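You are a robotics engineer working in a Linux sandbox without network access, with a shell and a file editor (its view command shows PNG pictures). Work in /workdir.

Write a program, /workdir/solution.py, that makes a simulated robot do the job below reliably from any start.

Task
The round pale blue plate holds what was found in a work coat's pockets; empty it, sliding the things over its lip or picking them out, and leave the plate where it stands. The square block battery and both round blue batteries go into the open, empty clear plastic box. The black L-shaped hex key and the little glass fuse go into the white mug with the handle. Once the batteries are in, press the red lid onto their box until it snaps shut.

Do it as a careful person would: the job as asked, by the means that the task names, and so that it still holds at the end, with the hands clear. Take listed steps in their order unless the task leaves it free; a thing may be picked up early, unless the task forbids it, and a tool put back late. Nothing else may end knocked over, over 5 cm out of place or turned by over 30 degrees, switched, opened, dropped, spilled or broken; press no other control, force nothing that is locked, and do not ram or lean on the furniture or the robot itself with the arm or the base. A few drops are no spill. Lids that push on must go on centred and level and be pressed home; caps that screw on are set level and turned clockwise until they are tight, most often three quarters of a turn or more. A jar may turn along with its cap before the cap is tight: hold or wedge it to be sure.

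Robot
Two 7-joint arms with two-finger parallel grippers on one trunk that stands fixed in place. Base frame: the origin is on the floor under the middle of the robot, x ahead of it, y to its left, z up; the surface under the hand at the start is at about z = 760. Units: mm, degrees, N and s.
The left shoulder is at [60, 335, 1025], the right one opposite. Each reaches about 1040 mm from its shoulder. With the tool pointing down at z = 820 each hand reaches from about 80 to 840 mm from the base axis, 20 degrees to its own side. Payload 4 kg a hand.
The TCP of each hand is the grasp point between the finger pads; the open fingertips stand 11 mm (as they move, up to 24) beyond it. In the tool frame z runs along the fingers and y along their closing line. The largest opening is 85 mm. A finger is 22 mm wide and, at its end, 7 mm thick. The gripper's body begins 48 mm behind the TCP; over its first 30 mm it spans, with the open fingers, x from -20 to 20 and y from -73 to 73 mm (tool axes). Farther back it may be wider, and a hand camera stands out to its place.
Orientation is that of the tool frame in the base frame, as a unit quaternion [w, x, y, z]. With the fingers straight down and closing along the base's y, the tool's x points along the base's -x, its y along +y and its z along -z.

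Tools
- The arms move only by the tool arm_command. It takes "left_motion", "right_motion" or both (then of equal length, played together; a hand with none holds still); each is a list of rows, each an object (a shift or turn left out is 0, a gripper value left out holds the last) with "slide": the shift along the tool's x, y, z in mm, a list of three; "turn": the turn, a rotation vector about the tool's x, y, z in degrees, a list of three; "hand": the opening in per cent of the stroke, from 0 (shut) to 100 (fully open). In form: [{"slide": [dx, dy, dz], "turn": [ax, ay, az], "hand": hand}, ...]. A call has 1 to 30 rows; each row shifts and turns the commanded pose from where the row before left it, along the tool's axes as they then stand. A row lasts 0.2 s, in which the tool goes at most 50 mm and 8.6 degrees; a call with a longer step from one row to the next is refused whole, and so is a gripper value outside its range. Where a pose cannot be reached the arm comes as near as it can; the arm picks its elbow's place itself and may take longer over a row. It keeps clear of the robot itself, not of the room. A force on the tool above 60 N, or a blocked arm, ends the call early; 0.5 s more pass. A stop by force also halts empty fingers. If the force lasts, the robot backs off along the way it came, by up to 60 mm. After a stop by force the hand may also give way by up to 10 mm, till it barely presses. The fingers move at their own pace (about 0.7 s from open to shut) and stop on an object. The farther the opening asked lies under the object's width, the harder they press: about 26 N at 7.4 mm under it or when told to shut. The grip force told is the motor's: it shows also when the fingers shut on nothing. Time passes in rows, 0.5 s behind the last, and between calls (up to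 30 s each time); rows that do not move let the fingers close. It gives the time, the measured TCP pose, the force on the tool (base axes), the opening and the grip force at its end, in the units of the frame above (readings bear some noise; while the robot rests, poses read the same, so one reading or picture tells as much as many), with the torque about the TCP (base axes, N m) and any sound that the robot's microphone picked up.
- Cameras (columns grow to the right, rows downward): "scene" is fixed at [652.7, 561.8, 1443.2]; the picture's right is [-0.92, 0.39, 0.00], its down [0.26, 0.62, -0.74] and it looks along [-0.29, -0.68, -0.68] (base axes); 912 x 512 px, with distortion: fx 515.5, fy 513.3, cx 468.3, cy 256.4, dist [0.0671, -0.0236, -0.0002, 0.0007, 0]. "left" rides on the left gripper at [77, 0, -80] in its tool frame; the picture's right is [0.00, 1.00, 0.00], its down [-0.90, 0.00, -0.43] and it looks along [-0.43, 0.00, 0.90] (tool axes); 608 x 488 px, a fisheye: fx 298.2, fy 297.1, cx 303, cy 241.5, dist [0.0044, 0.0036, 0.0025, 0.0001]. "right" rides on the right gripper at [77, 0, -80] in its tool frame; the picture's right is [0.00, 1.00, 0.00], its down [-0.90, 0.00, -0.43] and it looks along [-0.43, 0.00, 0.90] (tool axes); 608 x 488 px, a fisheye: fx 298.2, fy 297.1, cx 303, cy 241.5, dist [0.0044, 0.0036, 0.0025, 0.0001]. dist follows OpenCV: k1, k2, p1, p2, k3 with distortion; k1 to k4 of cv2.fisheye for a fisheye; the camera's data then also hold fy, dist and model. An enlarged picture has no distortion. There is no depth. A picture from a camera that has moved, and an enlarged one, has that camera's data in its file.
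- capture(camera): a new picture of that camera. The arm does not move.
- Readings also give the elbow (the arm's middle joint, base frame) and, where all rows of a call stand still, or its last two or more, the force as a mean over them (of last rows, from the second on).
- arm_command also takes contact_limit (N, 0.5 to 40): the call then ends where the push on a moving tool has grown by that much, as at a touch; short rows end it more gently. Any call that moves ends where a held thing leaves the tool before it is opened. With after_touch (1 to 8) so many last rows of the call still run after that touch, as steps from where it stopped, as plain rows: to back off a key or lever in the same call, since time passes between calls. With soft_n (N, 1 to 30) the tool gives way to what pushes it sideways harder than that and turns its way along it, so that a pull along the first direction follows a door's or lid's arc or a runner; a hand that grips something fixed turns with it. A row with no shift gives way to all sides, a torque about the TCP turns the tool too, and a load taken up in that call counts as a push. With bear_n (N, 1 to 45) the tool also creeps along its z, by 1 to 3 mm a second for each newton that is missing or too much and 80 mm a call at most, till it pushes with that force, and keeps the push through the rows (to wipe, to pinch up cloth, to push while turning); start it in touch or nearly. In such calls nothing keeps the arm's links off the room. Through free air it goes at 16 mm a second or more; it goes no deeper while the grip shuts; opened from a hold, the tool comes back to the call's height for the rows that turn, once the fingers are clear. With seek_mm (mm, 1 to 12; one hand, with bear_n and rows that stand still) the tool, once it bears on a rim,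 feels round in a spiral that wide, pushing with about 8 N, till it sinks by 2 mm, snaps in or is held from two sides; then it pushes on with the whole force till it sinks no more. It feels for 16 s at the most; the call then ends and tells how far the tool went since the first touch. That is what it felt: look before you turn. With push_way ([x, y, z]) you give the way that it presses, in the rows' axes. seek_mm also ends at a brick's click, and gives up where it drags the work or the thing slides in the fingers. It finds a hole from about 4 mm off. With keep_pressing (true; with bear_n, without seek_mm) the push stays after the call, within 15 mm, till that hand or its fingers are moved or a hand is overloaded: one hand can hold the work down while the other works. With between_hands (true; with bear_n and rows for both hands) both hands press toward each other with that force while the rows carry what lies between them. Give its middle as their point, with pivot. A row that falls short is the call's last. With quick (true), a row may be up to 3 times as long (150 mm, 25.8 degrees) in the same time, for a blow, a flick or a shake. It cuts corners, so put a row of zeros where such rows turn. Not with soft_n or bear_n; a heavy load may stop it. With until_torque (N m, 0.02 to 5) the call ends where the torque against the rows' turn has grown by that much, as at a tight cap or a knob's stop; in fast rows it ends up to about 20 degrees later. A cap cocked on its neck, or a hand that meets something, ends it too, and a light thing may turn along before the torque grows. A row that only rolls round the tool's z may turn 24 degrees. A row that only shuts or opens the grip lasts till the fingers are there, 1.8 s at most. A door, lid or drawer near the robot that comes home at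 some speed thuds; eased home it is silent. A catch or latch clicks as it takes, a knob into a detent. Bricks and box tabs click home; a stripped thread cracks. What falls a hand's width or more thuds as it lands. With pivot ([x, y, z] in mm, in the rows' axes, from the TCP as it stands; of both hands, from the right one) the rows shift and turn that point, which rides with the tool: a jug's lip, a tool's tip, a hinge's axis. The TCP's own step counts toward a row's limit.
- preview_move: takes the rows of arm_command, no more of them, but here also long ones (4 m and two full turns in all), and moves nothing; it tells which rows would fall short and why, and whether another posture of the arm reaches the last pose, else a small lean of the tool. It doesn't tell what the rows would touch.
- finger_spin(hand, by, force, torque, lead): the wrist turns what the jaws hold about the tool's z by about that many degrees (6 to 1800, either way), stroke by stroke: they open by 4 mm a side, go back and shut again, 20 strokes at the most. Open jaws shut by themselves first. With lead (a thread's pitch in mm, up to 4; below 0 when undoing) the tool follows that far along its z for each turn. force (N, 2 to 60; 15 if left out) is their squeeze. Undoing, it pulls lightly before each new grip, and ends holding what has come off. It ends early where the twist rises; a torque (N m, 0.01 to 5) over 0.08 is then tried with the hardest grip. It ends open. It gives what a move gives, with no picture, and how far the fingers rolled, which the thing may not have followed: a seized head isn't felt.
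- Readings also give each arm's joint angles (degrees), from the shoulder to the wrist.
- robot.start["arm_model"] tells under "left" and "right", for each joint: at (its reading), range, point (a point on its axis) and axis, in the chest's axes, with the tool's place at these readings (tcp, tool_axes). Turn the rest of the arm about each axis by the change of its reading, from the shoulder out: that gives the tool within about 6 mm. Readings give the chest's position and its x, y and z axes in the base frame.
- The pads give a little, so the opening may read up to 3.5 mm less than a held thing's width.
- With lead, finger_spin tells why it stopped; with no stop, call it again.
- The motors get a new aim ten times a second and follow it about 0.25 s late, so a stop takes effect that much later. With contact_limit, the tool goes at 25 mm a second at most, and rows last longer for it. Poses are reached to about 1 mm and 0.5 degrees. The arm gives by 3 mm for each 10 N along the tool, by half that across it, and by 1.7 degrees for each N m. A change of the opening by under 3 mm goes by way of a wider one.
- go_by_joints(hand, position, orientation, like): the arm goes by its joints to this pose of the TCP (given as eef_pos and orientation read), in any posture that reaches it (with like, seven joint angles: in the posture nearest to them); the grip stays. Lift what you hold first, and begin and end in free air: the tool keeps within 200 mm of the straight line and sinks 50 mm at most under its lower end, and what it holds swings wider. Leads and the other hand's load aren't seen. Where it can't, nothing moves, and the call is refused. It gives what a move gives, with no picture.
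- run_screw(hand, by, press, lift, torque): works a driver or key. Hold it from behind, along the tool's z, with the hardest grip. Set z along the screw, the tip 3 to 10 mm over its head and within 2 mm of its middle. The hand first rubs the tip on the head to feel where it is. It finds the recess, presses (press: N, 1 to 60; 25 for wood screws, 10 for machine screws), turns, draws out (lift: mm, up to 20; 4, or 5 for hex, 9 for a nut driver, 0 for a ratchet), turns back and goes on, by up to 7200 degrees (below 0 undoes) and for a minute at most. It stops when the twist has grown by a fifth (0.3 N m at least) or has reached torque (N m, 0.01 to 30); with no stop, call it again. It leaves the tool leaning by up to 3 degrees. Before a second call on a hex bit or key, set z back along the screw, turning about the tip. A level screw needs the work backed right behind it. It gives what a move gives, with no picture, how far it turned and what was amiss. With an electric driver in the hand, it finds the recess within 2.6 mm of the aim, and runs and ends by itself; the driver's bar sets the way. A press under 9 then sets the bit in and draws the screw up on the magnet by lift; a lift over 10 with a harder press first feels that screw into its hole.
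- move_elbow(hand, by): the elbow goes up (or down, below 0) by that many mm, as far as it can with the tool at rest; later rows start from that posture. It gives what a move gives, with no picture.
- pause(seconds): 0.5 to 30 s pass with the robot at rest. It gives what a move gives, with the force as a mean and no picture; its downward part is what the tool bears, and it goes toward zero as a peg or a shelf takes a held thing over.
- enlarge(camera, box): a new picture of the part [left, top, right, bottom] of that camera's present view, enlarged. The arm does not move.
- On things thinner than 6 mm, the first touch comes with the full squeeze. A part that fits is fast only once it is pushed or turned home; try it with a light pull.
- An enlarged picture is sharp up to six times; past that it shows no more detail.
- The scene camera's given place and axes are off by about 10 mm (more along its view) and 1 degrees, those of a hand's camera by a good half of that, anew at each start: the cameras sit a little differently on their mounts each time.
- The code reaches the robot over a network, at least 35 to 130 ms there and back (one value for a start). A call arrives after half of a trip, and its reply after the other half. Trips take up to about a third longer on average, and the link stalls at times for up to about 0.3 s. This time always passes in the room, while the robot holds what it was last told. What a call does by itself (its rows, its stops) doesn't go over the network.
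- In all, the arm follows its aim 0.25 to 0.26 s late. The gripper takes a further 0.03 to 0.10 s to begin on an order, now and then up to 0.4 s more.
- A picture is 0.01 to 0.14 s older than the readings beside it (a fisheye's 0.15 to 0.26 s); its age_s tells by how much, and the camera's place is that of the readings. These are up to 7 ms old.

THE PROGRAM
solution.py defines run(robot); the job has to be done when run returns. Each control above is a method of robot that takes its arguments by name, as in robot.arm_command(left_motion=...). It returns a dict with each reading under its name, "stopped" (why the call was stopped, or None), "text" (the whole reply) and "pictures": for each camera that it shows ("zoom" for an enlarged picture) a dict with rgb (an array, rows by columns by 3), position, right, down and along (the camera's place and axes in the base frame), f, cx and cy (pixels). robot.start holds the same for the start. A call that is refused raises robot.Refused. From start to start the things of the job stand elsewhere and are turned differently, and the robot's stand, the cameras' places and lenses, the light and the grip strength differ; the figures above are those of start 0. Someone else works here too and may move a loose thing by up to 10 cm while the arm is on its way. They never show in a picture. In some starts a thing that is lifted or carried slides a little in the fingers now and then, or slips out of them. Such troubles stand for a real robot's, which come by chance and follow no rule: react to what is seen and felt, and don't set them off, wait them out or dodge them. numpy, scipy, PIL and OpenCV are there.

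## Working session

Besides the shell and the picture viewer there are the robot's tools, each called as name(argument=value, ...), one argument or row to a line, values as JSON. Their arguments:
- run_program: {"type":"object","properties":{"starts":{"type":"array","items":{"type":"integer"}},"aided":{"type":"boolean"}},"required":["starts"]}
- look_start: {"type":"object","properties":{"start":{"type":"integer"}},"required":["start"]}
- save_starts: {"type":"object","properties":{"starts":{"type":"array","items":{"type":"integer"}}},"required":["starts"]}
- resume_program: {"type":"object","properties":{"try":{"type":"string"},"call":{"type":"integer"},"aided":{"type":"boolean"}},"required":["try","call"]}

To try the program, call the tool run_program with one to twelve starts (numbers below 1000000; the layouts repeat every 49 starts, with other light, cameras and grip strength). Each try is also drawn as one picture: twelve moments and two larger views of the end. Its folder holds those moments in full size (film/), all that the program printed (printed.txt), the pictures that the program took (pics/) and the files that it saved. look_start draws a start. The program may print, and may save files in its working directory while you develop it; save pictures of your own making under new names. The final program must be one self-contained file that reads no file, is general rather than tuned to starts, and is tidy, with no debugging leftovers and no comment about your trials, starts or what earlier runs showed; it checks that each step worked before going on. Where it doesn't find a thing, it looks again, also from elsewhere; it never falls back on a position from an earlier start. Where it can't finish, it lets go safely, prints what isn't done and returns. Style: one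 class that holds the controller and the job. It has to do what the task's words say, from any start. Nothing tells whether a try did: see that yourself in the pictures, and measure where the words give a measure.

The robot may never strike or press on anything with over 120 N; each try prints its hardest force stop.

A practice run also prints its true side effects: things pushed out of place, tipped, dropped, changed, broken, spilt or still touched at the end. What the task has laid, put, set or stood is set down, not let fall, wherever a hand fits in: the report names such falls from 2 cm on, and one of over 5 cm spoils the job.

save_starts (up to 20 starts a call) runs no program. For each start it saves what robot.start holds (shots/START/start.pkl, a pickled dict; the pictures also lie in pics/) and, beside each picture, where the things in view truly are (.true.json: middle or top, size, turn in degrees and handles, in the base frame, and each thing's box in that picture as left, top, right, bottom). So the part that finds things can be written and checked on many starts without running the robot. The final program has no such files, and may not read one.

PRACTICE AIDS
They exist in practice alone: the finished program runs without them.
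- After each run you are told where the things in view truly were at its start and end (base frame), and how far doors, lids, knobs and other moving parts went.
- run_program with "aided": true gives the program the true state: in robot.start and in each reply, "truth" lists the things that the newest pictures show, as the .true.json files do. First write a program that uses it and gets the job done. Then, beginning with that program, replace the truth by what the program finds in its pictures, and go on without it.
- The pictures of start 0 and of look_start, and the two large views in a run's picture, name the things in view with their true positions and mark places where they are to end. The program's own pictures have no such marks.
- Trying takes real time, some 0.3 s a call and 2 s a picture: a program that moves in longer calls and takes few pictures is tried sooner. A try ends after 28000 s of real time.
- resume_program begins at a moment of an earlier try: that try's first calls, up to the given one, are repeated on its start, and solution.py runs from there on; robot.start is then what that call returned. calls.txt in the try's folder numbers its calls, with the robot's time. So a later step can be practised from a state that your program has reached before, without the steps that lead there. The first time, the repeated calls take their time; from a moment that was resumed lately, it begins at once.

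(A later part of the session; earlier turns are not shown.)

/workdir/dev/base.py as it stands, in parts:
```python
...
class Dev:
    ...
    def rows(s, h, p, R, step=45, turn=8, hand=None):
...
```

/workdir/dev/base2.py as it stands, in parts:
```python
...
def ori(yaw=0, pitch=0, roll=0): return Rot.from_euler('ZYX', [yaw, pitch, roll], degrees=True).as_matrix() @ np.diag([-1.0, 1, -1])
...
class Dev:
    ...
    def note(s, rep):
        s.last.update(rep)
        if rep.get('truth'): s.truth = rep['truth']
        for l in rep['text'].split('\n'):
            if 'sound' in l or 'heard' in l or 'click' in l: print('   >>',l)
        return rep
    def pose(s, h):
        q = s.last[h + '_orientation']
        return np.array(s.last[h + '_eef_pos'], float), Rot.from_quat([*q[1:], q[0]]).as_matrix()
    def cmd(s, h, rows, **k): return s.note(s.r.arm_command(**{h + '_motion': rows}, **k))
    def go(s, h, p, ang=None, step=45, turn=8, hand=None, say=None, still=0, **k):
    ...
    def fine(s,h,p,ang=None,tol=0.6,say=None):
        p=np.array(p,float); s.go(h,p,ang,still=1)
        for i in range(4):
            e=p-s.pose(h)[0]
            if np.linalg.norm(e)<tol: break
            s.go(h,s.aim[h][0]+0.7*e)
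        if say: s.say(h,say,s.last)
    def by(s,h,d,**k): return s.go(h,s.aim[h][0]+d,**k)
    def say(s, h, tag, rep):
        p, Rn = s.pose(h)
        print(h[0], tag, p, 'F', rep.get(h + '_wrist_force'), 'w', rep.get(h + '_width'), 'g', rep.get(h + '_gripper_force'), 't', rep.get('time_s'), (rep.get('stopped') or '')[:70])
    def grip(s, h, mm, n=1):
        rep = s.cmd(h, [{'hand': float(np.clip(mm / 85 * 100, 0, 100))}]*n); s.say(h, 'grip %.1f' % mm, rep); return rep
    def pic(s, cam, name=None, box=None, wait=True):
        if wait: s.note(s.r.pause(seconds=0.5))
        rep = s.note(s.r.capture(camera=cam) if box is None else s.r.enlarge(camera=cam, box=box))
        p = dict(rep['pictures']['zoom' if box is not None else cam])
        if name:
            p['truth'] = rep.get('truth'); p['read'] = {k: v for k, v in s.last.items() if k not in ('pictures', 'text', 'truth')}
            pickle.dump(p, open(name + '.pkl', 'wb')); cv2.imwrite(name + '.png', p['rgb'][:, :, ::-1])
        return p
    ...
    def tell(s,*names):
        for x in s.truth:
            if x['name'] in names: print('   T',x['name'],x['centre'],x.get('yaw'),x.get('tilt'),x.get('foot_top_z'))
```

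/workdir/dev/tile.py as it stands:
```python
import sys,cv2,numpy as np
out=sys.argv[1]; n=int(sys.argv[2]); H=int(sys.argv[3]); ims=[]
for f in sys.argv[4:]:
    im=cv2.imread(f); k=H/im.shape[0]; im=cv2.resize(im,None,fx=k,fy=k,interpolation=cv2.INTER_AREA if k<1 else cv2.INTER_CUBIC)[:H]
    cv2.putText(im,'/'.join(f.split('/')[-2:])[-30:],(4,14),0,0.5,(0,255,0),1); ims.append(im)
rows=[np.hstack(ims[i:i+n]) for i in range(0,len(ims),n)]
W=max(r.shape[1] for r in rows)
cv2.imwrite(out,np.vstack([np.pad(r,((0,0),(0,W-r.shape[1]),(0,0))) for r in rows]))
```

View /workdir/view/a.png

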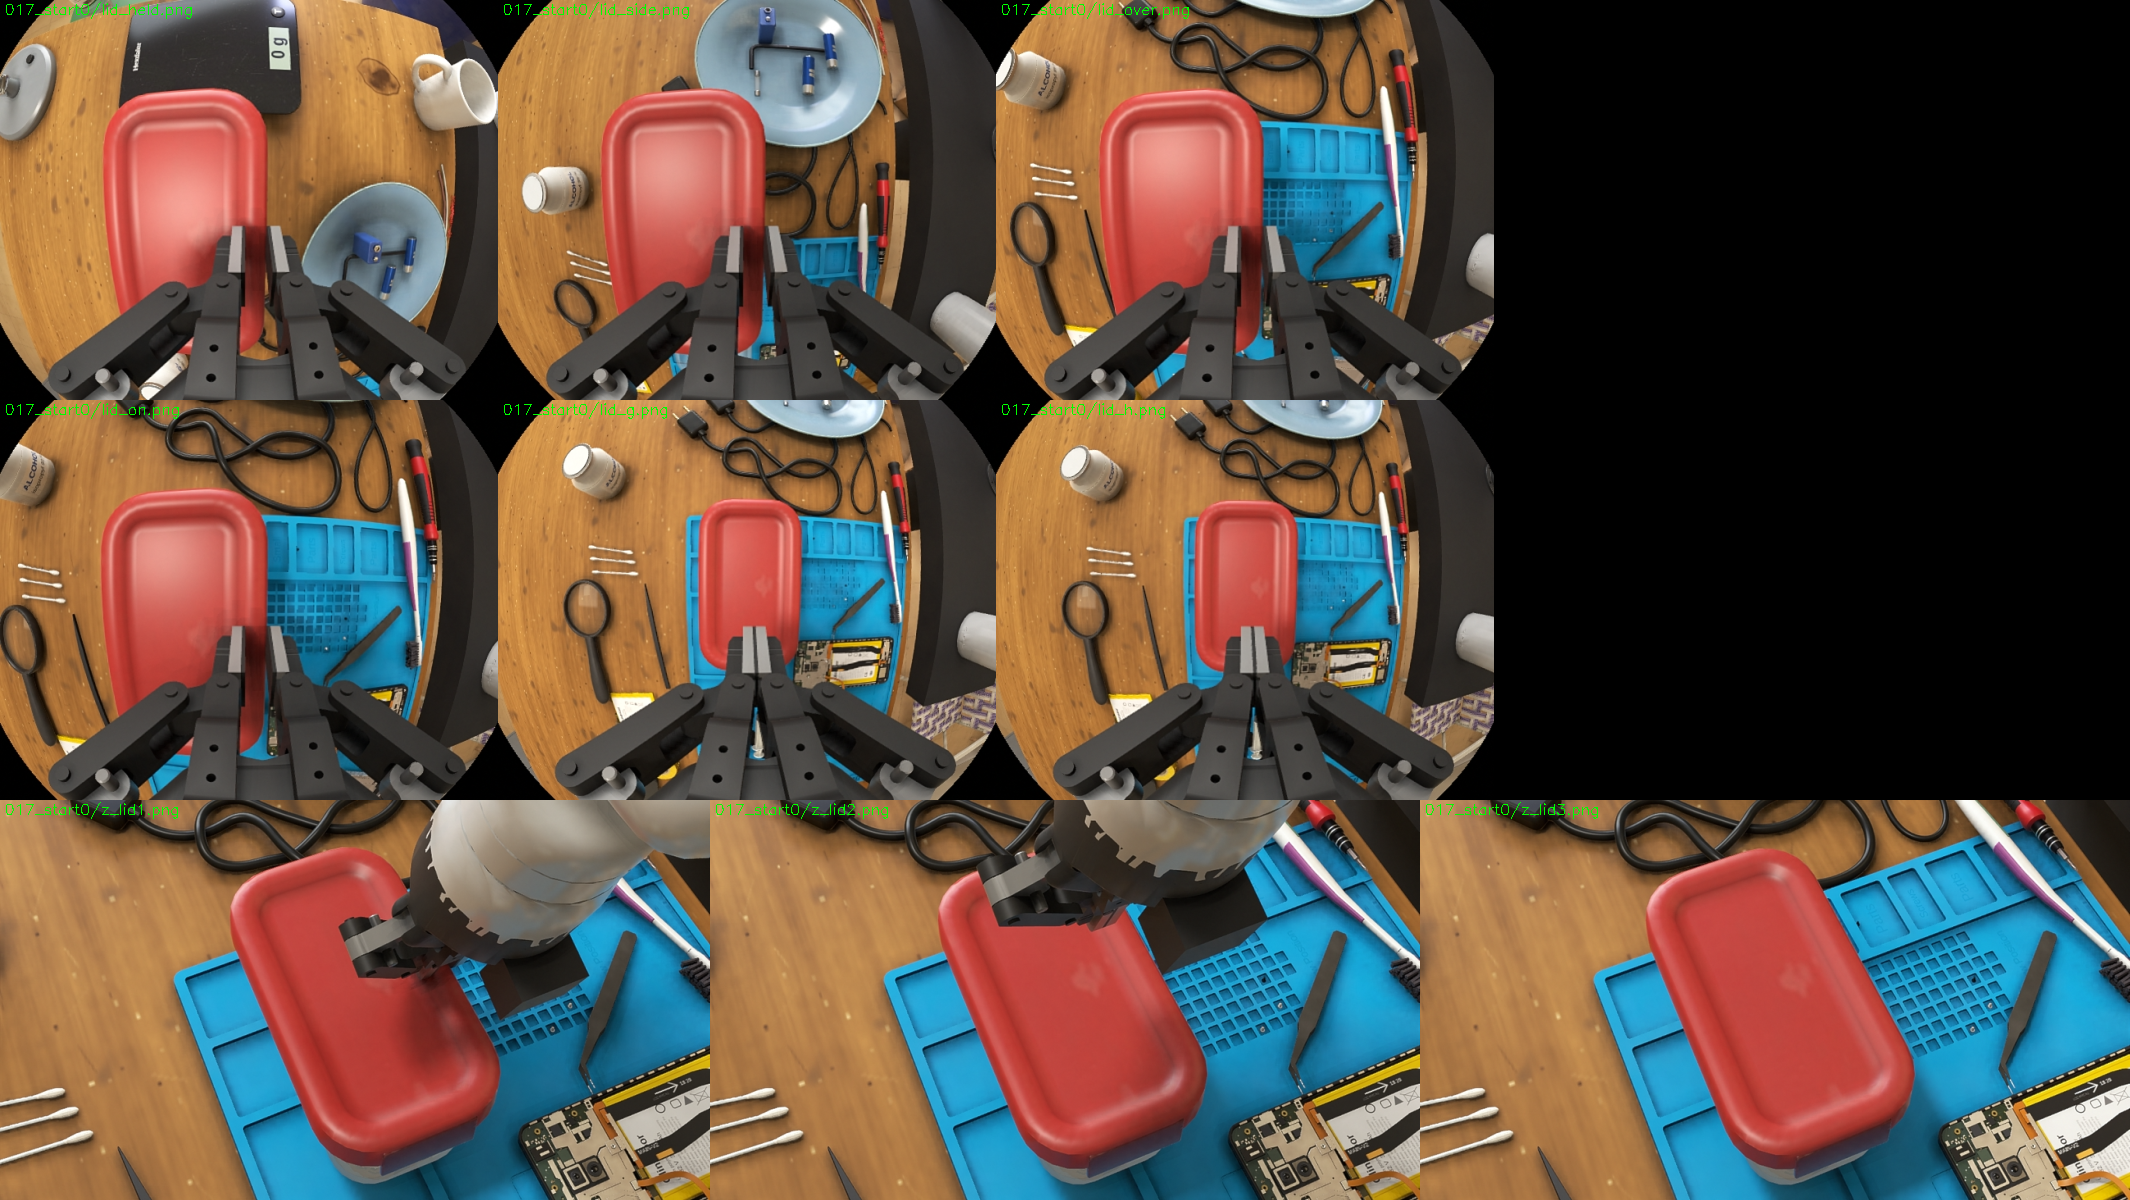

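```bash
cd /workdir; cut -c1-160 runs/017_start0/calls.txt | sed -n 1,75p
```

```text
1 1.6 s arm_command
2 3.9 s arm_command
3 7.1 s arm_command
4 8.2 s pause
5 8.2 s capture
6 10.4 s arm_command
7 11.5 s arm_command
8 12.4 s arm_command
9 13.2 s arm_command
10 14.0 s arm_command
11 16.7 s arm_command
12 17.7 s arm_command
13 18.5 s arm_command
14 19.3 s arm_command
15 20.1 s arm_command
16 20.9 s arm_command
17 22.0 s arm_command
18 22.8 s arm_command
19 24.2 s arm_command
20 26.1 s arm_command
21 27.2 s pause
22 27.2 s capture
23 30.3 s arm_command
24 31.3 s pause
25 31.4 s capture
26 33.2 s arm_command
27 34.2 s arm_command
28 35.0 s arm_command
29 36.0 s pause
30 36.1 s capture
31 36.2 s enlarge
32 37.4 s arm_command
33 38.8 s arm_command
34 40.0 s arm_command
35 41.1 s arm_command
36 42.3 s arm_command
37 43.5 s arm_command
38 44.8 s arm_command
39 46.0 s arm_command
40 47.2 s arm_command
41 48.3 s arm_command
42 49.5 s arm_command
43 50.8 s arm_command
44 51.8 s pause
45 51.9 s capture
46 52.0 s enlarge
47 53.0 s arm_command
48 54.2 s arm_command
49 55.1 s arm_command
50 56.2 s pause
51 56.4 s capture
52 56.5 s enlarge
53 57.7 s arm_command
54 63.4 s arm_command
55 64.3 s arm_command
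56 65.3 s arm_command
57 66.3 s arm_command
58 67.3 s arm_command
59 68.3 s arm_command
60 69.3 s arm_command
61 70.2 s arm_command
62 71.2 s arm_command
63 72.2 s arm_command
64 73.2 s arm_command
65 74.1 s arm_command
66 75.1 s arm_command
67 76.5 s arm_command
68 77.8 s arm_command
69 78.8 s pause
70 78.9 s capture
71 80.7 s arm_command
72 80.7 s enlarge
```

```bash
cd /workdir; cat > dev/e13.py <<'EOF'
def run(robot):
    d = Dev(robot); h='left'
    def T(n): return [x for x in d.truth if x['name']==n][0]
    d.pic(h); d.tell('lid','food box')
    for dx,dy,dyaw in [(8,0,0),(-8,0,0),(0,8,0),(0,-8,0),(0,0,6),(5,0,0),(-5,0,0),(0,5,0),(0,-5,0),(0,0,3),(3,0,0),(-3,0,0),(0,3,0),(0,0,0)]:
        print('===',dx,dy,dyaw)
        b=T('food box'); l=T('lid'); a=d.ang[h].copy(); a[0]+=b['yaw']+dyaw-l['yaw']
        d.go(h,d.aim[h][0],a); l=T('lid')
        e=np.r_[np.array(b['centre'][:2])+[dx,dy]-l['centre'][:2],0]; p=d.pose(h)[0]+e; p[2]=874
        d.fine(h,p); d.tell('lid')
        r=d.by(h,[0,0,-22],step=1,contact_limit=4,say='on'); d.tell('lid','food box')
        d.note(robot.pause(seconds=1.5)); d.say(h,'rest',d.last)
        p=d.pose(h)[0]; p[2]=885; r=d.go(h,p,step=3,contact_limit=5,say='up'); d.tell('lid','food box')
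        if r['stopped'] or T('food box')['centre'][2]>800: print(r['text']); break
EOF
cat dev/base2.py dev/e13.py > solution.py
```

```text
(no output)
```

resume_program(
  try="017_start0",
  call=30,
  aided=true,
)

```text
start 0: the program ran to its end; ended at 191 s after 104 calls; force stops 0; side effects: food box/cap is still touched; picture: runs/018_start0/film.png
truly, at the start (base frame, mm): block battery middle [428.0, -103.0, 788.0], turned -90.0 degrees; food box middle [490.0, 240.0, 797.0], turned -90.0 degrees; aa battery middle [378.0, -44.0, 771.0], turned -94.0 degrees; aa battery middle [347.0, -82.0, 772.0], turned -88.0 degrees; glass fuse middle [439.0, -33.0, 767.0], turned -90.0 degrees; mug middle [318.0, -305.0, 807.0], turned -30.0 degrees; hex key middle [401.0, -70.0, 767.0], turned 0.0 degrees; plate middle [397.0, -68.0, 774.0], turned -90.0 degrees; brown wire middle [279.0, -131.0, 762.0]; white wire middle [272.0, -138.0, 762.0]; black extension lead middle [451.0, 72.0, 765.0]; red wire tangle middle [258.0, -132.0, 762.0], turned -89.0 degrees; old toothbrush middle [298.0, 201.0, 771.0], turned -79.0 degrees; tweezer leaf middle [340.0, 261.0, 767.0], turned to 3.2 degrees (shut 3.0, open 0.0); lid middle [610.0, -150.0, 778.0], turned -90.0 degrees; cross bit middle [274.0, 192.0, 775.0], turned 10.0 degrees
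truly, at the end (base frame, mm): block battery middle [428.0, -103.0, 788.0], turned -90.0 degrees; food box middle [493.0, 220.0, 797.0], turned -90.0 degrees; aa battery middle [378.0, -44.0, 771.0], turned -94.0 degrees; aa battery middle [347.0, -82.0, 772.0], turned -88.0 degrees; glass fuse middle [439.0, -33.0, 767.0], turned -90.0 degrees; mug middle [318.0, -305.0, 807.0], turned -30.0 degrees; hex key middle [401.0, -70.0, 767.0], turned 0.0 degrees; lid middle [493.0, 220.0, 857.0], turned -90.0 degrees; tweezer leaf middle [340.0, 261.0, 767.0], turned to 3.2 degrees (shut 3.0, open 0.0); bent tweezers middle [345.0, 269.0, 763.0], turned 41.0 degrees; flex bracket middle [386.0, 338.0, 770.0], turned -90.0 degrees; screen flex cable middle [344.0, 328.0, 770.0], turned -90.0 degrees; opened phone middle [357.0, 347.0, 767.0], turned -90.0 degrees; old toothbrush middle [298.0, 201.0, 771.0], turned -79.0 degrees; battery bracket middle [389.0, 371.0, 770.0], turned -90.0 degrees; black extension lead middle [451.0, 72.0, 765.0]
truly, parts that move: tweezer leaf turns from 3 (shut) to 0 (open) degrees: 3.2 at the start, 3.2 to 3.2 on the way, 3.2 at the end; kitchen scale tare button slides from 0 (shut) to 2 (open) mm: -0 at the start, -0 to -0 on the way, -0 at the end; screwdriver swivel cap turns from 0 (shut) to 360 (open) degrees: 0 at the start, 0 to 0 on the way, 0 at the end
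t [446.8 226.  867.6] F [0.2, 0.4, 0.5] w 11.8 g 25.8 t 141.8 
l up [447.7 225.6 885.7] F [0.1, -0.5, -1.4] w 11.8 g 26.3 t 143.6 
   T food box [490.0, 220.0, 797.0] -90.0 0 [766.0, 827.0]
   T lid [491.0, 220.0, 856.0] -87.0 3 [844.0, 867.0]
=== 3 0 0
   T lid [493.0, 220.0, 844.0] -90.0 3 [833.0, 855.0]
l on [450.3 227.5 868. ] F [0.7, 0.2, 0.3] w 11.8 g 25.6 t 151.0 stopped in row 10 (left hand): the force on the tool changed by as muc
   T food box [490.0, 220.0, 797.0] -90.0 0 [766.0, 827.0]
   T lid [493.0, 220.0, 838.0] -90.0 3 [827.0, 849.0]
l rest [450.2 227.5 868. ] F [0.8, -0.8, -0.6] w 11.8 g 25.7 t 153.1 
l up [449.6 227.8 885. ] F [0.7, 0.0, -0.4] w 11.8 g 25.9 t 154.9 
   T food box [490.0, 220.0, 797.0] -90.0 0 [766.0, 827.0]
   T lid [493.0, 220.0, 855.0] -90.0 3 [844.0, 866.0]
=== -3 0 0
   T lid [486.0, 220.0, 844.0] -90.0 3 [832.0, 855.0]
l on [444.  227.3 857.1] F [-0.7, 1.1, 1.1] w 11.8 g 25.4 t 163.3 stopped in row 21 (left hand): the force on the tool changed by as muc
   T food box [490.0, 220.0, 796.0] -90.0 0 [766.0, 827.0]
   T lid [487.0, 220.0, 832.0] -90.0 9 [816.0, 848.0]
l rest [444.1 227.3 857.1] F [-0.7, 1.0, -0.2] w 11.8 g 25.1 t 165.3 
l up [443.2 226.  885.1] F [0.5, 0.8, -0.4] w 11.8 g 25.7 t 167.9 
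   T food box [490.0, 220.0, 797.0] -90.0 0 [766.0, 827.0]
   T lid [487.0, 218.0, 860.0] -90.0 9 [844.0, 876.0]
=== 0 3 0
   T lid [490.0, 223.0, 848.0] -90.0 9 [832.0, 865.0]
l on [445.9 231.5 861.2] F [0.5, 0.0, 0.0] w 11.8 g 25.7 t 176.5 stopped in row 15 (left hand): the force on the tool changed by as muc
   T food box [491.0, 221.0, 797.0] -90.0 0 [766.0, 827.0]
   T lid [489.0, 223.0, 835.0] -90.0 9 [813.0, 858.0]
l rest [446.9 230.6 861.3] F [-0.8, -0.2, 0.2] w 11.8 g 25.0 t 178.6 
l up [448.2 231.  884.6] F [0.3, -0.1, -0.8] w 11.8 g 25.8 t 180.7 
   T food box [493.0, 220.0, 797.0] -90.0 0 [766.0, 827.0]
   T lid [492.0, 223.0, 859.0] -91.0 9 [837.0, 881.0]
=== 0 0 0
   T lid [493.0, 220.0, 847.0] -90.0 7 [832.0, 861.0]
l on [448.6 227.9 867.7] F [-0.4, -0.1, 1.2] w 11.8 g 25.5 t 186.7 stopped in row 10 (left hand): the force on the tool changed by as muc
   T food box [492.0, 220.0, 797.0] -90.0 1 [766.0, 828.0]
   T lid [492.0, 221.0, 840.0] -90.0 7 [826.0, 855.0]
l rest [448.6 227.9 867.8] F [0.6, 0.3, -0.6] w 11.8 g 25.3 t 188.7 
l up [450.  227.4 885. ] F [0.0, 0.3, -0.9] w 11.8 g 25.8 t 190.5 
   T food box [493.0, 220.0, 797.0] -90.0 0 [766.0, 827.0]
   T lid [493.0, 220.0, 858.0] -90.0 7 [843.0, 872.0]
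```

```bash
cd /workdir; r=$(ls -d runs/* | tail -1); cut -c1-120 $r/printed.txt | head -150
```

```text
   T food box [490.0, 240.0, 797.0] -90.0 0 [766.0, 827.0]
   T lid [490.0, 239.0, 853.0] -90.0 0 [845.0, 862.0]
=== 8 0 0
   T lid [498.0, 240.0, 842.0] -90.0 0 [834.0, 851.0]
l on [456.5 248.5 866.5] F [0.2, 0.2, -0.3] w 11.8 g 25.9 t 44.4 stopped in row 11 (left hand): the force on the tool ch
   T food box [490.0, 240.0, 796.0] -90.0 0 [766.0, 827.0]
   T lid [499.0, 241.0, 835.0] -90.0 0 [827.0, 844.0]
l rest [456.6 248.5 866.5] F [0.7, -0.6, -0.1] w 11.8 g 26.2 t 46.4 
l up [457.3 248.1 884.9] F [-0.1, -0.1, -0.2] w 11.8 g 26.2 t 48.4 
   T food box [490.0, 240.0, 797.0] -90.0 0 [766.0, 827.0]
   T lid [500.0, 240.0, 853.0] -90.0 0 [845.0, 862.0]
=== -8 0 0
   T lid [482.0, 240.0, 842.0] -90.0 0 [834.0, 851.0]
l on [439.3 247.6 861.4] F [-0.6, 0.3, -0.4] w 11.8 g 25.5 t 55.8 stopped in row 17 (left hand): the force on the tool c
   T food box [490.0, 240.0, 796.0] -90.0 0 [766.0, 827.0]
   T lid [483.0, 240.0, 834.0] -90.0 5 [821.0, 846.0]
l rest [439.3 247.6 861.6] F [0.5, 0.3, 0.7] w 11.8 g 25.7 t 57.9 
l up [438.9 247.4 885.1] F [-0.4, 0.3, -0.7] w 11.8 g 25.8 t 60.0 
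   T food box [490.0, 240.0, 797.0] -90.0 0 [766.0, 827.0]
   T lid [482.0, 240.0, 857.0] -90.0 5 [845.0, 869.0]
=== 0 8 0
   T lid [490.0, 247.0, 846.0] -90.0 4 [833.0, 860.0]
l on [446.3 256.6 863.2] F [0.2, 0.7, 0.7] w 11.8 g 26.3 t 66.1 stopped in row 15 (left hand): the force on the tool cha
   T food box [490.0, 240.0, 796.0] -90.0 0 [766.0, 827.0]
   T lid [490.0, 248.0, 836.0] -90.0 8 [813.0, 858.0]
l rest [446.1 255.7 863.4] F [0.7, -0.7, -0.1] w 11.8 g 26.1 t 68.1 
l up [447.7 254.9 884.6] F [0.0, -0.1, 0.5] w 11.8 g 26.5 t 70.3 
   T food box [490.0, 240.0, 797.0] -90.0 0 [766.0, 827.0]
   T lid [491.0, 246.0, 857.0] -90.0 8 [835.0, 879.0]
=== 0 -8 0
   T lid [489.0, 233.0, 846.0] -90.0 7 [825.0, 867.0]
l on [446.1 239.5 859.4] F [-0.2, 0.1, 0.6] w 11.8 g 26.0 t 77.1 stopped in row 19 (left hand): the force on the tool ch
   T food box [490.0, 230.0, 797.0] -90.0 0 [766.0, 827.0]
   T lid [489.0, 231.0, 831.0] -91.0 5 [814.0, 848.0]
l rest [446.1 239.5 859.4] F [0.3, -0.5, 1.3] w 11.8 g 25.7 t 79.2 
l up [445.8 239.4 885.5] F [-0.5, -0.9, -0.4] w 11.8 g 25.6 t 81.6 
   T food box [490.0, 230.0, 797.0] -90.0 0 [766.0, 827.0]
   T lid [489.0, 231.0, 857.0] -91.0 5 [840.0, 875.0]
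=== 0 0 6
   T lid [490.0, 229.0, 846.0] -83.0 5 [829.0, 863.0]
l on [445.6 232.4 866.3] F [-0.1, -0.1, 0.9] w 11.8 g 25.7 t 89.6 stopped in row 12 (left hand): the force on the tool c
   T food box [490.0, 227.0, 796.0] -89.0 0 [766.0, 827.0]
   T lid [489.0, 229.0, 839.0] -83.0 7 [820.0, 858.0]
l rest [445.7 232.3 866.3] F [0.6, 0.0, -0.2] w 11.8 g 26.2 t 91.7 
l up [445.3 232.  884.8] F [-1.0, 0.2, 0.5] w 11.8 g 26.0 t 93.7 
   T food box [490.0, 227.0, 797.0] -89.0 0 [766.0, 827.0]
   T lid [489.0, 229.0, 857.0] -83.0 6 [839.0, 876.0]
=== 5 0 0
   T lid [494.0, 227.0, 846.0] -90.0 4 [832.0, 861.0]
l on [449.4 232.7 866.4] F [-0.4, -0.5, 0.7] w 11.8 g 25.6 t 98.9 stopped in row 11 (left hand): the force on the tool c
   T food box [489.0, 226.0, 797.0] -90.0 1 [765.0, 829.0]
   T lid [493.0, 226.0, 837.0] -89.0 3 [826.0, 848.0]
l rest [449.4 232.7 866.5] F [0.1, 0.1, 0.6] w 11.8 g 25.3 t 101.0 
l up [450.3 233.6 885.1] F [-0.2, 0.3, 0.7] w 11.8 g 25.5 t 103.0 
   T food box [490.0, 226.0, 797.0] -90.0 0 [766.0, 827.0]
   T lid [493.0, 226.0, 856.0] -89.0 3 [844.0, 867.0]
=== -5 0 0
   T lid [486.0, 226.0, 845.0] -90.0 3 [833.0, 856.0]
l on [442.3 232.8 856.6] F [-0.1, 0.6, 0.3] w 11.8 g 25.3 t 109.7 stopped in row 22 (left hand): the force on the tool c
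   T food box [490.0, 226.0, 796.0] -90.0 0 [766.0, 827.0]
   T lid [486.0, 225.0, 832.0] -90.0 9 [815.0, 848.0]
l rest [443.  233.9 856.9] F [0.4, 0.2, 2.0] w 11.8 g 25.9 t 111.7 
l up [443.7 234.7 884.6] F [0.6, 0.6, 0.1] w 11.8 g 25.7 t 114.3 
   T food box [490.0, 226.0, 797.0] -90.0 0 [766.0, 827.0]
   T lid [487.0, 227.0, 859.0] -90.0 8 [843.0, 874.0]
=== 0 5 0
   T lid [489.0, 231.0, 848.0] -90.0 8 [832.0, 864.0]
l on [445.9 238.1 869.9] F [-0.7, 0.3, 0.2] w 11.8 g 25.2 t 121.2 stopped in row 7 (left hand): the force on the tool ch
   T food box [490.0, 226.0, 797.0] -90.0 0 [766.0, 827.0]
   T lid [489.0, 230.0, 843.0] -90.0 7 [825.0, 862.0]
l rest [446.  238.2 869.9] F [-0.2, -0.1, -0.4] w 11.8 g 26.3 t 123.3 
l up [446.  237.7 884.6] F [0.0, -0.3, -0.2] w 11.8 g 25.4 t 125.1 
   T food box [490.0, 226.0, 797.0] -90.0 0 [766.0, 827.0]
   T lid [489.0, 230.0, 858.0] -90.0 7 [840.0, 877.0]
=== 0 -5 0
   T lid [490.0, 220.0, 847.0] -90.0 7 [829.0, 865.0]
l on [448.  227.9 867.8] F [0.0, 0.2, 0.3] w 11.8 g 25.3 t 130.8 stopped in row 9 (left hand): the force on the tool cha
   T food box [490.0, 220.0, 797.0] -90.0 0 [766.0, 827.0]
   T lid [491.0, 219.0, 838.0] -91.0 3 [827.0, 849.0]
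l rest [447.  228.4 867.9] F [-0.2, 1.4, -0.9] w 11.8 g 25.7 t 132.9 
l up [446.2 230.1 885.6] F [-0.2, -0.3, -1.2] w 11.8 g 26.1 t 134.7 
   T food box [490.0, 220.0, 797.0] -90.0 0 [766.0, 827.0]
   T lid [489.0, 221.0, 855.0] -91.0 3 [844.0, 867.0]
=== 0 0 3
   T lid [490.0, 220.0, 844.0] -87.0 3 [832.0, 855.0]
l on [446.8 226.  867.6] F [-0.1, 0.4, 1.0] w 11.8 g 25.8 t 139.8 stopped in row 10 (left hand): the force on the tool c
   T food box [490.0, 220.0, 796.0] -90.0 0 [766.0, 827.0]
   T lid [490.0, 220.0, 837.0] -87.0 3 [826.0, 849.0]
l rest [446.8 226.  867.6] F [0.2, 0.4, 0.5] w 11.8 g 25.8 t 141.8 
l up [447.7 225.6 885.7] F [0.1, -0.5, -1.4] w 11.8 g 26.3 t 143.6 
   T food box [490.0, 220.0, 797.0] -90.0 0 [766.0, 827.0]
   T lid [491.0, 220.0, 856.0] -87.0 3 [844.0, 867.0]
=== 3 0 0
   T lid [493.0, 220.0, 844.0] -90.0 3 [833.0, 855.0]
l on [450.3 227.5 868. ] F [0.7, 0.2, 0.3] w 11.8 g 25.6 t 151.0 stopped in row 10 (left hand): the force on the tool ch
   T food box [490.0, 220.0, 797.0] -90.0 0 [766.0, 827.0]
   T lid [493.0, 220.0, 838.0] -90.0 3 [827.0, 849.0]
l rest [450.2 227.5 868. ] F [0.8, -0.8, -0.6] w 11.8 g 25.7 t 153.1 
l up [449.6 227.8 885. ] F [0.7, 0.0, -0.4] w 11.8 g 25.9 t 154.9 
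   T food box [490.0, 220.0, 797.0] -90.0 0 [766.0, 827.0]
   T lid [493.0, 220.0, 855.0] -90.0 3 [844.0, 866.0]
=== -3 0 0
   T lid [486.0, 220.0, 844.0] -90.0 3 [832.0, 855.0]
l on [444.  227.3 857.1] F [-0.7, 1.1, 1.1] w 11.8 g 25.4 t 163.3 stopped in row 21 (left hand): the force on the tool c
   T food box [490.0, 220.0, 796.0] -90.0 0 [766.0, 827.0]
   T lid [487.0, 220.0, 832.0] -90.0 9 [816.0, 848.0]
l rest [444.1 227.3 857.1] F [-0.7, 1.0, -0.2] w 11.8 g 25.1 t 165.3 
l up [443.2 226.  885.1] F [0.5, 0.8, -0.4] w 11.8 g 25.7 t 167.9 
   T food box [490.0, 220.0, 797.0] -90.0 0 [766.0, 827.0]
   T lid [487.0, 218.0, 860.0] -90.0 9 [844.0, 876.0]
=== 0 3 0
   T lid [490.0, 223.0, 848.0] -90.0 9 [832.0, 865.0]
l on [445.9 231.5 861.2] F [0.5, 0.0, 0.0] w 11.8 g 25.7 t 176.5 stopped in row 15 (left hand): the force on the tool ch
   T food box [491.0, 221.0, 797.0] -90.0 0 [766.0, 827.0]
   T lid [489.0, 223.0, 835.0] -90.0 9 [813.0, 858.0]
l rest [446.9 230.6 861.3] F [-0.8, -0.2, 0.2] w 11.8 g 25.0 t 178.6 
l up [448.2 231.  884.6] F [0.3, -0.1, -0.8] w 11.8 g 25.8 t 180.7 
   T food box [493.0, 220.0, 797.0] -90.0 0 [766.0, 827.0]
   T lid [492.0, 223.0, 859.0] -91.0 9 [837.0, 881.0]
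=== 0 0 0
   T lid [493.0, 220.0, 847.0] -90.0 7 [832.0, 861.0]
l on [448.6 227.9 867.7] F [-0.4, -0.1, 1.2] w 11.8 g 25.5 t 186.7 stopped in row 10 (left hand): the force on the tool 
   T food box [492.0, 220.0, 797.0] -90.0 1 [766.0, 828.0]
   T lid [492.0, 221.0, 840.0] -90.0 7 [826.0, 855.0]
l rest [448.6 227.9 867.8] F [0.6, 0.3, -0.6] w 11.8 g 25.3 t 188.7 
l up [450.  227.4 885. ] F [0.0, 0.3, -0.9] w 11.8 g 25.8 t 190.5 
   T food box [493.0, 220.0, 797.0] -90.0 0 [766.0, 827.0]
   T lid [493.0, 220.0, 858.0] -90.0 7 [843.0, 872.0]
```

```bash
cd /workdir
cat > dev/e14.py <<'EOF'
def run(robot):
    d = Dev(robot); h='left'
    d.go('right',[350,-400,1100],(0,0))
    d.go(h,[500,100,1000],(0,0)); d.go(h,[566.5,-150,900],(90,0),hand=26); d.pic(h,'lid_a'); d.tell('lid')
    def T(n): return [x for x in d.truth if x['name']==n][0]
    t=T('lid'); c=np.array(t['centre'][:2]); yaw=t['yaw']%180
    u=np.array([np.sin(np.radians(yaw)),-np.cos(np.radians(yaw))])
    xy=c-u*(49-6); R=ori(yaw,20)
    p=np.r_[xy,783]-R@np.array([0,0,23.2]); p[2]+=11*np.sin(np.radians(20))
    d.go(h,p+[0,0,40],(yaw,20),hand=30); d.fine(h,p+[0,0,7])
    d.by(h,[0,0,-11],step=1,contact_limit=2.0,say='down %.1f'%p[2]); d.tell('lid')
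    z=d.pose(h)[0].copy(); d.fine(h,[*p[:2],z[2]+1.0],tol=0.4,say='back'); d.grip(h,8); d.grip(h,0); d.tell('lid')
    d.by(h,[0,0,20],step=5); d.by(h,[0,0,110],step=20); d.pic(h,'lid_held'); d.tell('lid')
    off=np.array(T('lid')['centre'])-d.pose(h)[0]; box=np.array([490,240,827.])
    q=box-off
    d.go(h,[q[0]+110,q[1],930],step=25); d.pic(h,'lid_side');d.go(h,[q[0]+90,q[1]+60,900],step=25); d.pic(h,'lid_side1');  d.go(h,[q[0],q[1]+130,930],step=25); d.pic(h,'lid_side2'); d.go(h,[*q[:2],930],step=25); d.fine(h,[*q[:2],905]); d.pic(h,'lid_over'); d.tell('lid','food box')
EOF
cat dev/base2.py dev/e14.py > solution.py
```

```text
(no output)
```

resume_program(
  try="007_start0",
  call=44,
  aided=true,
)

```text
start 0: the program ran to its end; ended at 115 s after 37 calls; force stops 0; side effects: food box/cap is still touched; picture: runs/019_start0/film.png
truly, at the start (base frame, mm): block battery middle [428.0, -103.0, 788.0], turned -90.0 degrees; food box middle [490.0, 240.0, 797.0], turned -90.0 degrees; aa battery middle [378.0, -44.0, 771.0], turned -94.0 degrees; aa battery middle [347.0, -82.0, 772.0], turned -88.0 degrees; glass fuse middle [439.0, -33.0, 767.0], turned -90.0 degrees; mug middle [318.0, -305.0, 807.0], turned -30.0 degrees; hex key middle [401.0, -70.0, 767.0], turned 0.0 degrees; plate middle [397.0, -68.0, 774.0], turned -90.0 degrees; brown wire middle [279.0, -131.0, 762.0]; white wire middle [272.0, -138.0, 762.0]; black extension lead middle [451.0, 72.0, 765.0]; red wire tangle middle [258.0, -132.0, 762.0], turned -89.0 degrees; old toothbrush middle [298.0, 201.0, 771.0], turned -79.0 degrees; tweezer leaf middle [340.0, 261.0, 767.0], turned to 3.2 degrees (shut 3.0, open 0.0); lid middle [610.0, -150.0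, 778.0], turned -90.0 degrees; cross bit middle [274.0, 192.0, 775.0], turned 10.0 degrees
truly, at the end (base frame, mm): block battery middle [486.0, 204.0, 794.0], turned -177.0 degrees; food box middle [488.0, 240.0, 796.0], turned -89.0 degrees; aa battery middle [487.0, 269.0, 777.0], turned -178.0 degrees; aa battery middle [479.0, 236.0, 777.0], turned -180.0 degrees; glass fuse middle [439.0, -33.0, 767.0], turned -90.0 degrees; mug middle [318.0, -305.0, 807.0], turned -30.0 degrees; hex key middle [401.0, -70.0, 767.0], turned 0.0 degrees; lid middle [490.0, 240.0, 874.0], turned -90.0 degrees; flex bracket middle [386.0, 338.0, 770.0], turned -90.0 degrees; tweezer leaf middle [340.0, 261.0, 767.0], turned to 3.2 degrees (shut 3.0, open 0.0); bent tweezers middle [345.0, 269.0, 763.0], turned 41.0 degrees; screen flex cable middle [344.0, 328.0, 770.0], turned -90.0 degrees; opened phone middle [357.0, 347.0, 767.0], turned -90.0 degrees; battery bracket middle [389.0, 371.0, 770.0], turned -90.0 degrees; silicone repair mat middle [418.0, 378.0, 763.0], turned -90.0 degrees; used cotton swab middle [459.0, 387.0, 765.0], turned -69.0 degrees
truly, parts that move: tweezer leaf turns from 3 (shut) to 0 (open) degrees: 3.2 at the start, 3.2 to 3.2 on the way, 3.2 at the end; kitchen scale tare button slides from 0 (shut) to 2 (open) mm: -0 at the start, -0 to -0 on the way, -0 at the end; syringe plunger slides from 0 (shut) to 42 (open) mm: -0 at the start, -0 to -0 on the way, -0 at the end
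   T lid [610.0, -150.0, 778.0] -90.0 0 [770.0, 787.0]
l down 808.6 [ 566.9 -141.3  808.8] F [-0.8, -0.4, 0.6] w 30.5 g 0.1 t 89.3 stopped in row 11 (left hand): the force on the tool changed by as muc
   T lid [611.0, -151.0, 778.0] -90.0 0 [770.0, 787.0]
l back [ 567.4 -142.2  809. ] F [0.0, -0.2, -0.2] w 30.5 g 0.0 t 93.4 
l grip 8.0 [ 567.4 -142.2  809.4] F [1.2, -0.4, 0.5] w 11.8 g 11.1 t 94.6 
l grip 0.0 [ 567.4 -142.2  809.4] F [1.1, -0.1, 0.4] w 11.8 g 26.2 t 95.6 
   T lid [610.0, -151.0, 778.0] -90.0 0 [770.0, 787.0]
   T lid [611.0, -151.0, 909.0] -90.0 0 [901.0, 918.0]
   T food box [488.0, 240.0, 796.0] -89.0 0 [766.0, 827.0]
   T lid [490.0, 240.0, 874.0] -90.0 0 [865.0, 882.0]
```

```bash
cd /workdir; r=$(ls -d runs/* | tail -1); tail -2 $r/calls.txt;  python dev/tile.py view/a.png 3 488 $r/lid_side.png $r/lid_side1.png $r/lid_side2.png
```

```text
80 114.6 s pause
81 114.6 s capture
```

View /workdir/view/a.png

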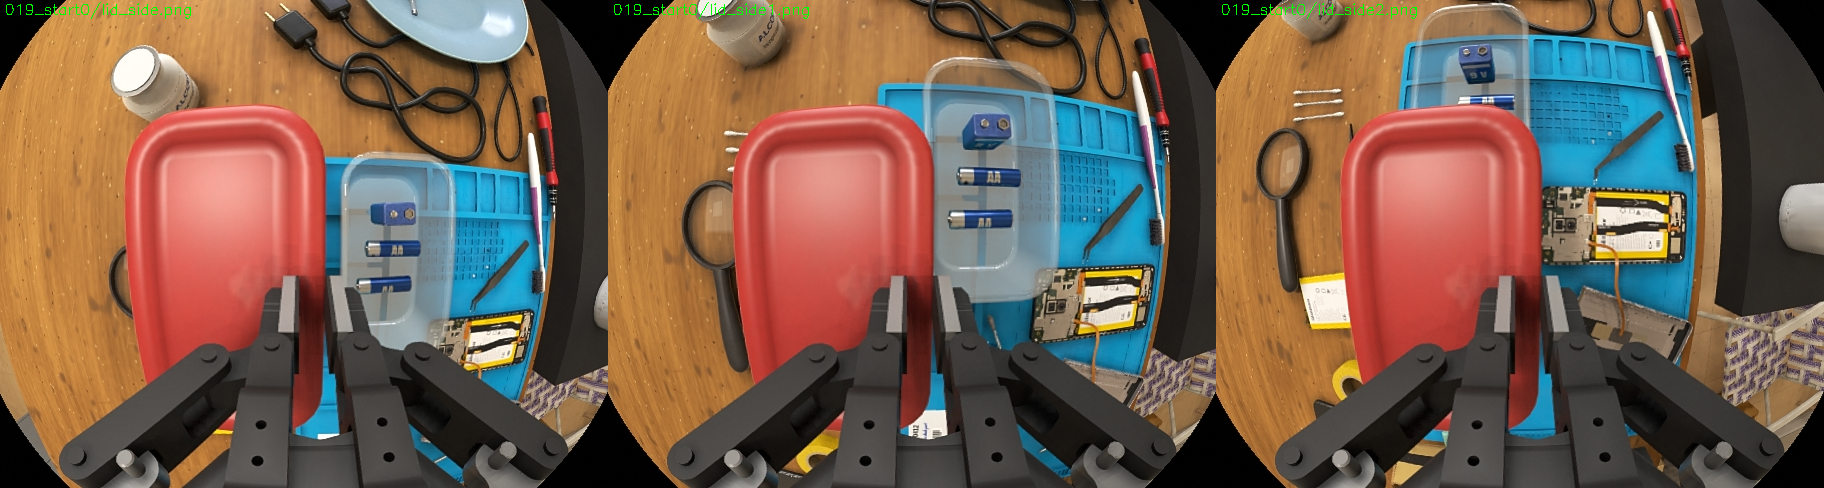

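```bash
cd /workdir; cat > dev/e15.py <<'EOF'
def run(robot):
    d = Dev(robot); h='left'
    def T(n): return [x for x in d.truth if x['name']==n][0]
    ex,ey,eyaw,ez,ea,eb=eval(open('/workdir/dev/par.txt').read())
    d.pic(h); d.tell('lid','food box')
    p,R=d.pose(h); l=T('lid'); b=T('food box')
    C=np.array([l['centre'][0]-45,l['centre'][1]-81,p[2]-39.6]); rel=p-C
    Rb=Rot.from_euler('z',b['yaw']+90+eyaw,degrees=True).as_matrix(); B=np.array([b['centre'][0]+ex,b['centre'][1]+ey,826.6+ez])
    def pose(a,bb,ou,ov,dz):
        Q=Rb@Rot.from_euler('XY',[a+ea,-bb-eb],degrees=True).as_matrix()
        return B+Rb@np.array([-45+ou,-81+ov,dz])+Q@rel, Q@R
    def path(ps,**k):
        p0,R0=d.aim[h]; rows=[]
        for p1,R1 in ps:
            rows.append({'slide':(R0.T@(p1-p0)).tolist(),'turn':Rot.from_matrix(R0.T@R1).as_rotvec(degrees=True).tolist()}); p0,R0=p1,R1
        r=d.cmd(h,rows,**k); d.aim[h]=(p0,R0)
        if r['stopped']: d.aim[h]=d.pose(h)
        d.say(h,'err %s'%(d.pose(h)[0]-p0),r); d.tell('lid','food box')
    S=[(0,0,-5,-5,30),(7,6,-5,-5,10),(7,6,-5,-5,-6),(7,6,2,2,-6),(0,6,3.5,3,-6.5),(0,0,5,3.5,-7.5)]
    path([pose(*S[0])]*2)
    for s0,s1 in zip(S,S[1:]):
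        path([pose(*(np.array(s0)+(np.array(s1)-s0)*k/7)) for k in range(1,8)],contact_limit=12)
    d.grip(h,22); d.tell('lid','food box'); r=d.note(robot.pause(seconds=1)); d.tell('lid','food box')
    d.aim[h]=d.pose(h); d.by(h,[0,0,20],step=10); d.tell('lid','food box')
    l=np.array(T('lid')['centre']); d.go(h,[l[0],l[1],875],(90,0),hand=0); d.by(h,[0,0,-30],step=1,contact_limit=3,say='touch')
    r=d.cmd(h,[{}]*8,bear_n=30); d.say(h,'bear',r); d.tell('lid','food box'); d.aim[h]=d.pose(h);  d.by(h,[0,0,40],step=10); d.tell('lid','food box')
EOF
cat dev/base2.py dev/e15.py > solution.py; echo "(0,0,0,0,0,0)" > dev/par.txt
```

```text
(no output)
```

resume_program(
  try="019_start0",
  call=81,
  aided=true,
)

```text
start 0: the program ran to its end; ended at 141 s after 15 calls; force stops 0; side effects: none; picture: runs/020_start0/film.png
truly, at the start (base frame, mm): block battery middle [428.0, -103.0, 788.0], turned -90.0 degrees; food box middle [490.0, 240.0, 797.0], turned -90.0 degrees; aa battery middle [378.0, -44.0, 771.0], turned -94.0 degrees; aa battery middle [347.0, -82.0, 772.0], turned -88.0 degrees; glass fuse middle [439.0, -33.0, 767.0], turned -90.0 degrees; mug middle [318.0, -305.0, 807.0], turned -30.0 degrees; hex key middle [401.0, -70.0, 767.0], turned 0.0 degrees; plate middle [397.0, -68.0, 774.0], turned -90.0 degrees; brown wire middle [279.0, -131.0, 762.0]; white wire middle [272.0, -138.0, 762.0]; black extension lead middle [451.0, 72.0, 765.0]; red wire tangle middle [258.0, -132.0, 762.0], turned -89.0 degrees; old toothbrush middle [298.0, 201.0, 771.0], turned -79.0 degrees; tweezer leaf middle [340.0, 261.0, 767.0], turned to 3.2 degrees (shut 3.0, open 0.0); lid middle [610.0, -150.0, 778.0], turned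 -90.0 degrees; cross bit middle [274.0, 192.0, 775.0], turned 10.0 degrees
truly, at the end (base frame, mm): block battery middle [486.0, 204.0, 794.0], turned -178.0 degrees; food box middle [488.0, 240.0, 796.0], turned -90.0 degrees; glass fuse middle [439.0, -33.0, 767.0], turned -90.0 degrees; mug middle [318.0, -305.0, 807.0], turned -30.0 degrees; hex key middle [401.0, -70.0, 767.0], turned 0.0 degrees; lid middle [488.0, 240.0, 827.0], turned -90.0 degrees; flex bracket middle [386.0, 338.0, 770.0], turned -90.0 degrees; spudger middle [614.0, 312.0, 762.0], turned -81.0 degrees; used cotton swab middle [459.0, 387.0, 765.0], turned -69.0 degrees; tweezer leaf middle [340.0, 261.0, 767.0], turned to 3.2 degrees (shut 3.0, open 0.0); bent tweezers middle [345.0, 269.0, 763.0], turned 41.0 degrees; silicone repair mat middle [418.0, 378.0, 763.0], turned -90.0 degrees; opened phone middle [357.0, 347.0, 767.0], turned -90.0 degrees; battery bracket middle [389.0, 371.0, 770.0], turned -90.0 degrees; screen flex cable middle [344.0, 328.0, 770.0], turned -90.0 degrees; black extension lead middle [451.0, 72.0, 765.0]
truly, parts that move: tweezer leaf turns from 3 (shut) to 0 (open) degrees: 3.2 at the start, 3.2 to 3.2 on the way, 3.2 at the end; kitchen scale tare button slides from 0 (shut) to 2 (open) mm: -0 at the start, -0 to -0 on the way, -0 at the end; syringe plunger slides from 0 (shut) to 42 (open) mm: -0 at the start, -0 to -0 on the way, -0 at the end
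   T food box [488.0, 240.0, 796.0] -89.0 0 [766.0, 827.0]
   T lid [490.0, 241.0, 874.0] -90.0 0 [865.0, 882.0]
l err [ 0.8 -0.6  0.3] [441.2 241.3 896.5] F [1.1, 0.5, -0.9] w 11.8 g 25.6 t 116.3 
   T food box [488.0, 240.0, 796.0] -89.0 0 [766.0, 827.0]
   T lid [484.0, 234.0, 865.0] -89.0 0 [857.0, 874.0]
l err [-1.4 -0.1 -0.7] [434.9 236.2 886. ] F [0.5, 0.2, -0.9] w 11.8 g 25.9 t 118.2 
   T food box [488.0, 240.0, 796.0] -89.0 0 [766.0, 827.0]
   T lid [481.0, 232.0, 859.0] -89.0 10 [835.0, 883.0]
l err [-2.1 -0.   0.3] [434.2 236.3 871. ] F [0.8, 0.2, -0.3] w 11.8 g 25.9 t 120.2 
   T food box [488.0, 240.0, 796.0] -89.0 0 [766.0, 827.0]
   T lid [480.0, 232.0, 844.0] -89.0 9 [820.0, 868.0]
l err [-3.5 -3.1 -0.1] [439.7 240.3 870.6] F [-0.2, 0.3, 0.2] w 0.9 g 0.0 t 121.9 stopped in row 6 (left hand): the held thing left the tool; the comman
   T food box [488.0, 240.0, 796.0] -89.0 0 [766.0, 827.0]
   T lid [486.0, 236.0, 837.0] -89.0 10 [812.0, 861.0]
l err [-0.7 -2.9  5.7] [443.9 247.  865.4] F [-0.5, -0.2, 0.6] w 0.0 g 21.3 t 124.0 stopped in row 7 (left hand): the force on the tool changed by as much
   T food box [488.0, 240.0, 796.0] -89.0 0 [766.0, 827.0]
   T lid [488.0, 241.0, 827.0] -90.0 0 [818.0, 835.0]
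l err [-2.1 -1.1  2.1] [448.1 249.4 860.8] F [-3.7, 0.2, 7.1] w 0.0 g 20.7 t 126.0 
   T food box [488.0, 240.0, 796.0] -89.0 0 [766.0, 827.0]
   T lid [488.0, 240.0, 827.0] -90.0 1 [818.0, 836.0]
   >> heard: snap
l grip 22.0 [447.9 249.8 861.4] F [-0.1, -0.8, 0.0] w 21.7 g 0.0 t 127.9 
   T food box [488.0, 240.0, 796.0] -89.0 0 [766.0, 827.0]
   T lid [488.0, 240.0, 827.0] -90.0 0 [818.0, 835.0]
   T food box [488.0, 240.0, 796.0] -89.0 0 [766.0, 827.0]
   T lid [488.0, 240.0, 827.0] -90.0 0 [818.0, 835.0]
   T food box [488.0, 240.0, 796.0] -89.0 0 [766.0, 827.0]
   T lid [488.0, 240.0, 827.0] -90.0 0 [818.0, 835.0]
l touch [490.3 241.1 855.3] F [-0.2, -0.5, 0.2] w 0.1 g 16.5 t 136.9 stopped in row 20 (left hand): the force on the tool changed by as muc
l bear [490.4 241.  854.7] F [-6.7, 2.2, 29.3] w 0.1 g 15.7 t 139.1 
   T food box [488.0, 240.0, 796.0] -90.0 0 [766.0, 827.0]
   T lid [488.0, 240.0, 827.0] -90.0 0 [818.0, 835.0]
l short [491.3 241.6 879.7] F [0.1, -0.3, 0.6] w 0.1 g 20.8 t 141.2 
   T food box [488.0, 240.0, 796.0] -90.0 0 [766.0, 827.0]
   T lid [488.0, 240.0, 827.0] -90.0 0 [818.0, 835.0]
```

```bash
cd /workdir; r=$(ls -d runs/* | tail -1); cut -c1-150 $r/printed.txt | head -24
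```

```text
   T food box [488.0, 240.0, 796.0] -89.0 0 [766.0, 827.0]
   T lid [490.0, 241.0, 874.0] -90.0 0 [865.0, 882.0]
l err [ 0.8 -0.6  0.3] [441.2 241.3 896.5] F [1.1, 0.5, -0.9] w 11.8 g 25.6 t 116.3 
   T food box [488.0, 240.0, 796.0] -89.0 0 [766.0, 827.0]
   T lid [484.0, 234.0, 865.0] -89.0 0 [857.0, 874.0]
l err [-1.4 -0.1 -0.7] [434.9 236.2 886. ] F [0.5, 0.2, -0.9] w 11.8 g 25.9 t 118.2 
   T food box [488.0, 240.0, 796.0] -89.0 0 [766.0, 827.0]
   T lid [481.0, 232.0, 859.0] -89.0 10 [835.0, 883.0]
l err [-2.1 -0.   0.3] [434.2 236.3 871. ] F [0.8, 0.2, -0.3] w 11.8 g 25.9 t 120.2 
   T food box [488.0, 240.0, 796.0] -89.0 0 [766.0, 827.0]
   T lid [480.0, 232.0, 844.0] -89.0 9 [820.0, 868.0]
l err [-3.5 -3.1 -0.1] [439.7 240.3 870.6] F [-0.2, 0.3, 0.2] w 0.9 g 0.0 t 121.9 stopped in row 6 (left hand): the held thing left the tool; the comm
   T food box [488.0, 240.0, 796.0] -89.0 0 [766.0, 827.0]
   T lid [486.0, 236.0, 837.0] -89.0 10 [812.0, 861.0]
l err [-0.7 -2.9  5.7] [443.9 247.  865.4] F [-0.5, -0.2, 0.6] w 0.0 g 21.3 t 124.0 stopped in row 7 (left hand): the force on the tool changed by as 
   T food box [488.0, 240.0, 796.0] -89.0 0 [766.0, 827.0]
   T lid [488.0, 241.0, 827.0] -90.0 0 [818.0, 835.0]
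l err [-2.1 -1.1  2.1] [448.1 249.4 860.8] F [-3.7, 0.2, 7.1] w 0.0 g 20.7 t 126.0 
   T food box [488.0, 240.0, 796.0] -89.0 0 [766.0, 827.0]
   T lid [488.0, 240.0, 827.0] -90.0 1 [818.0, 836.0]
   >> heard: snap
l grip 22.0 [447.9 249.8 861.4] F [-0.1, -0.8, 0.0] w 21.7 g 0.0 t 127.9 
   T food box [488.0, 240.0, 796.0] -89.0 0 [766.0, 827.0]
   T lid [488.0, 240.0, 827.0] -90.0 0 [818.0, 835.0]
```

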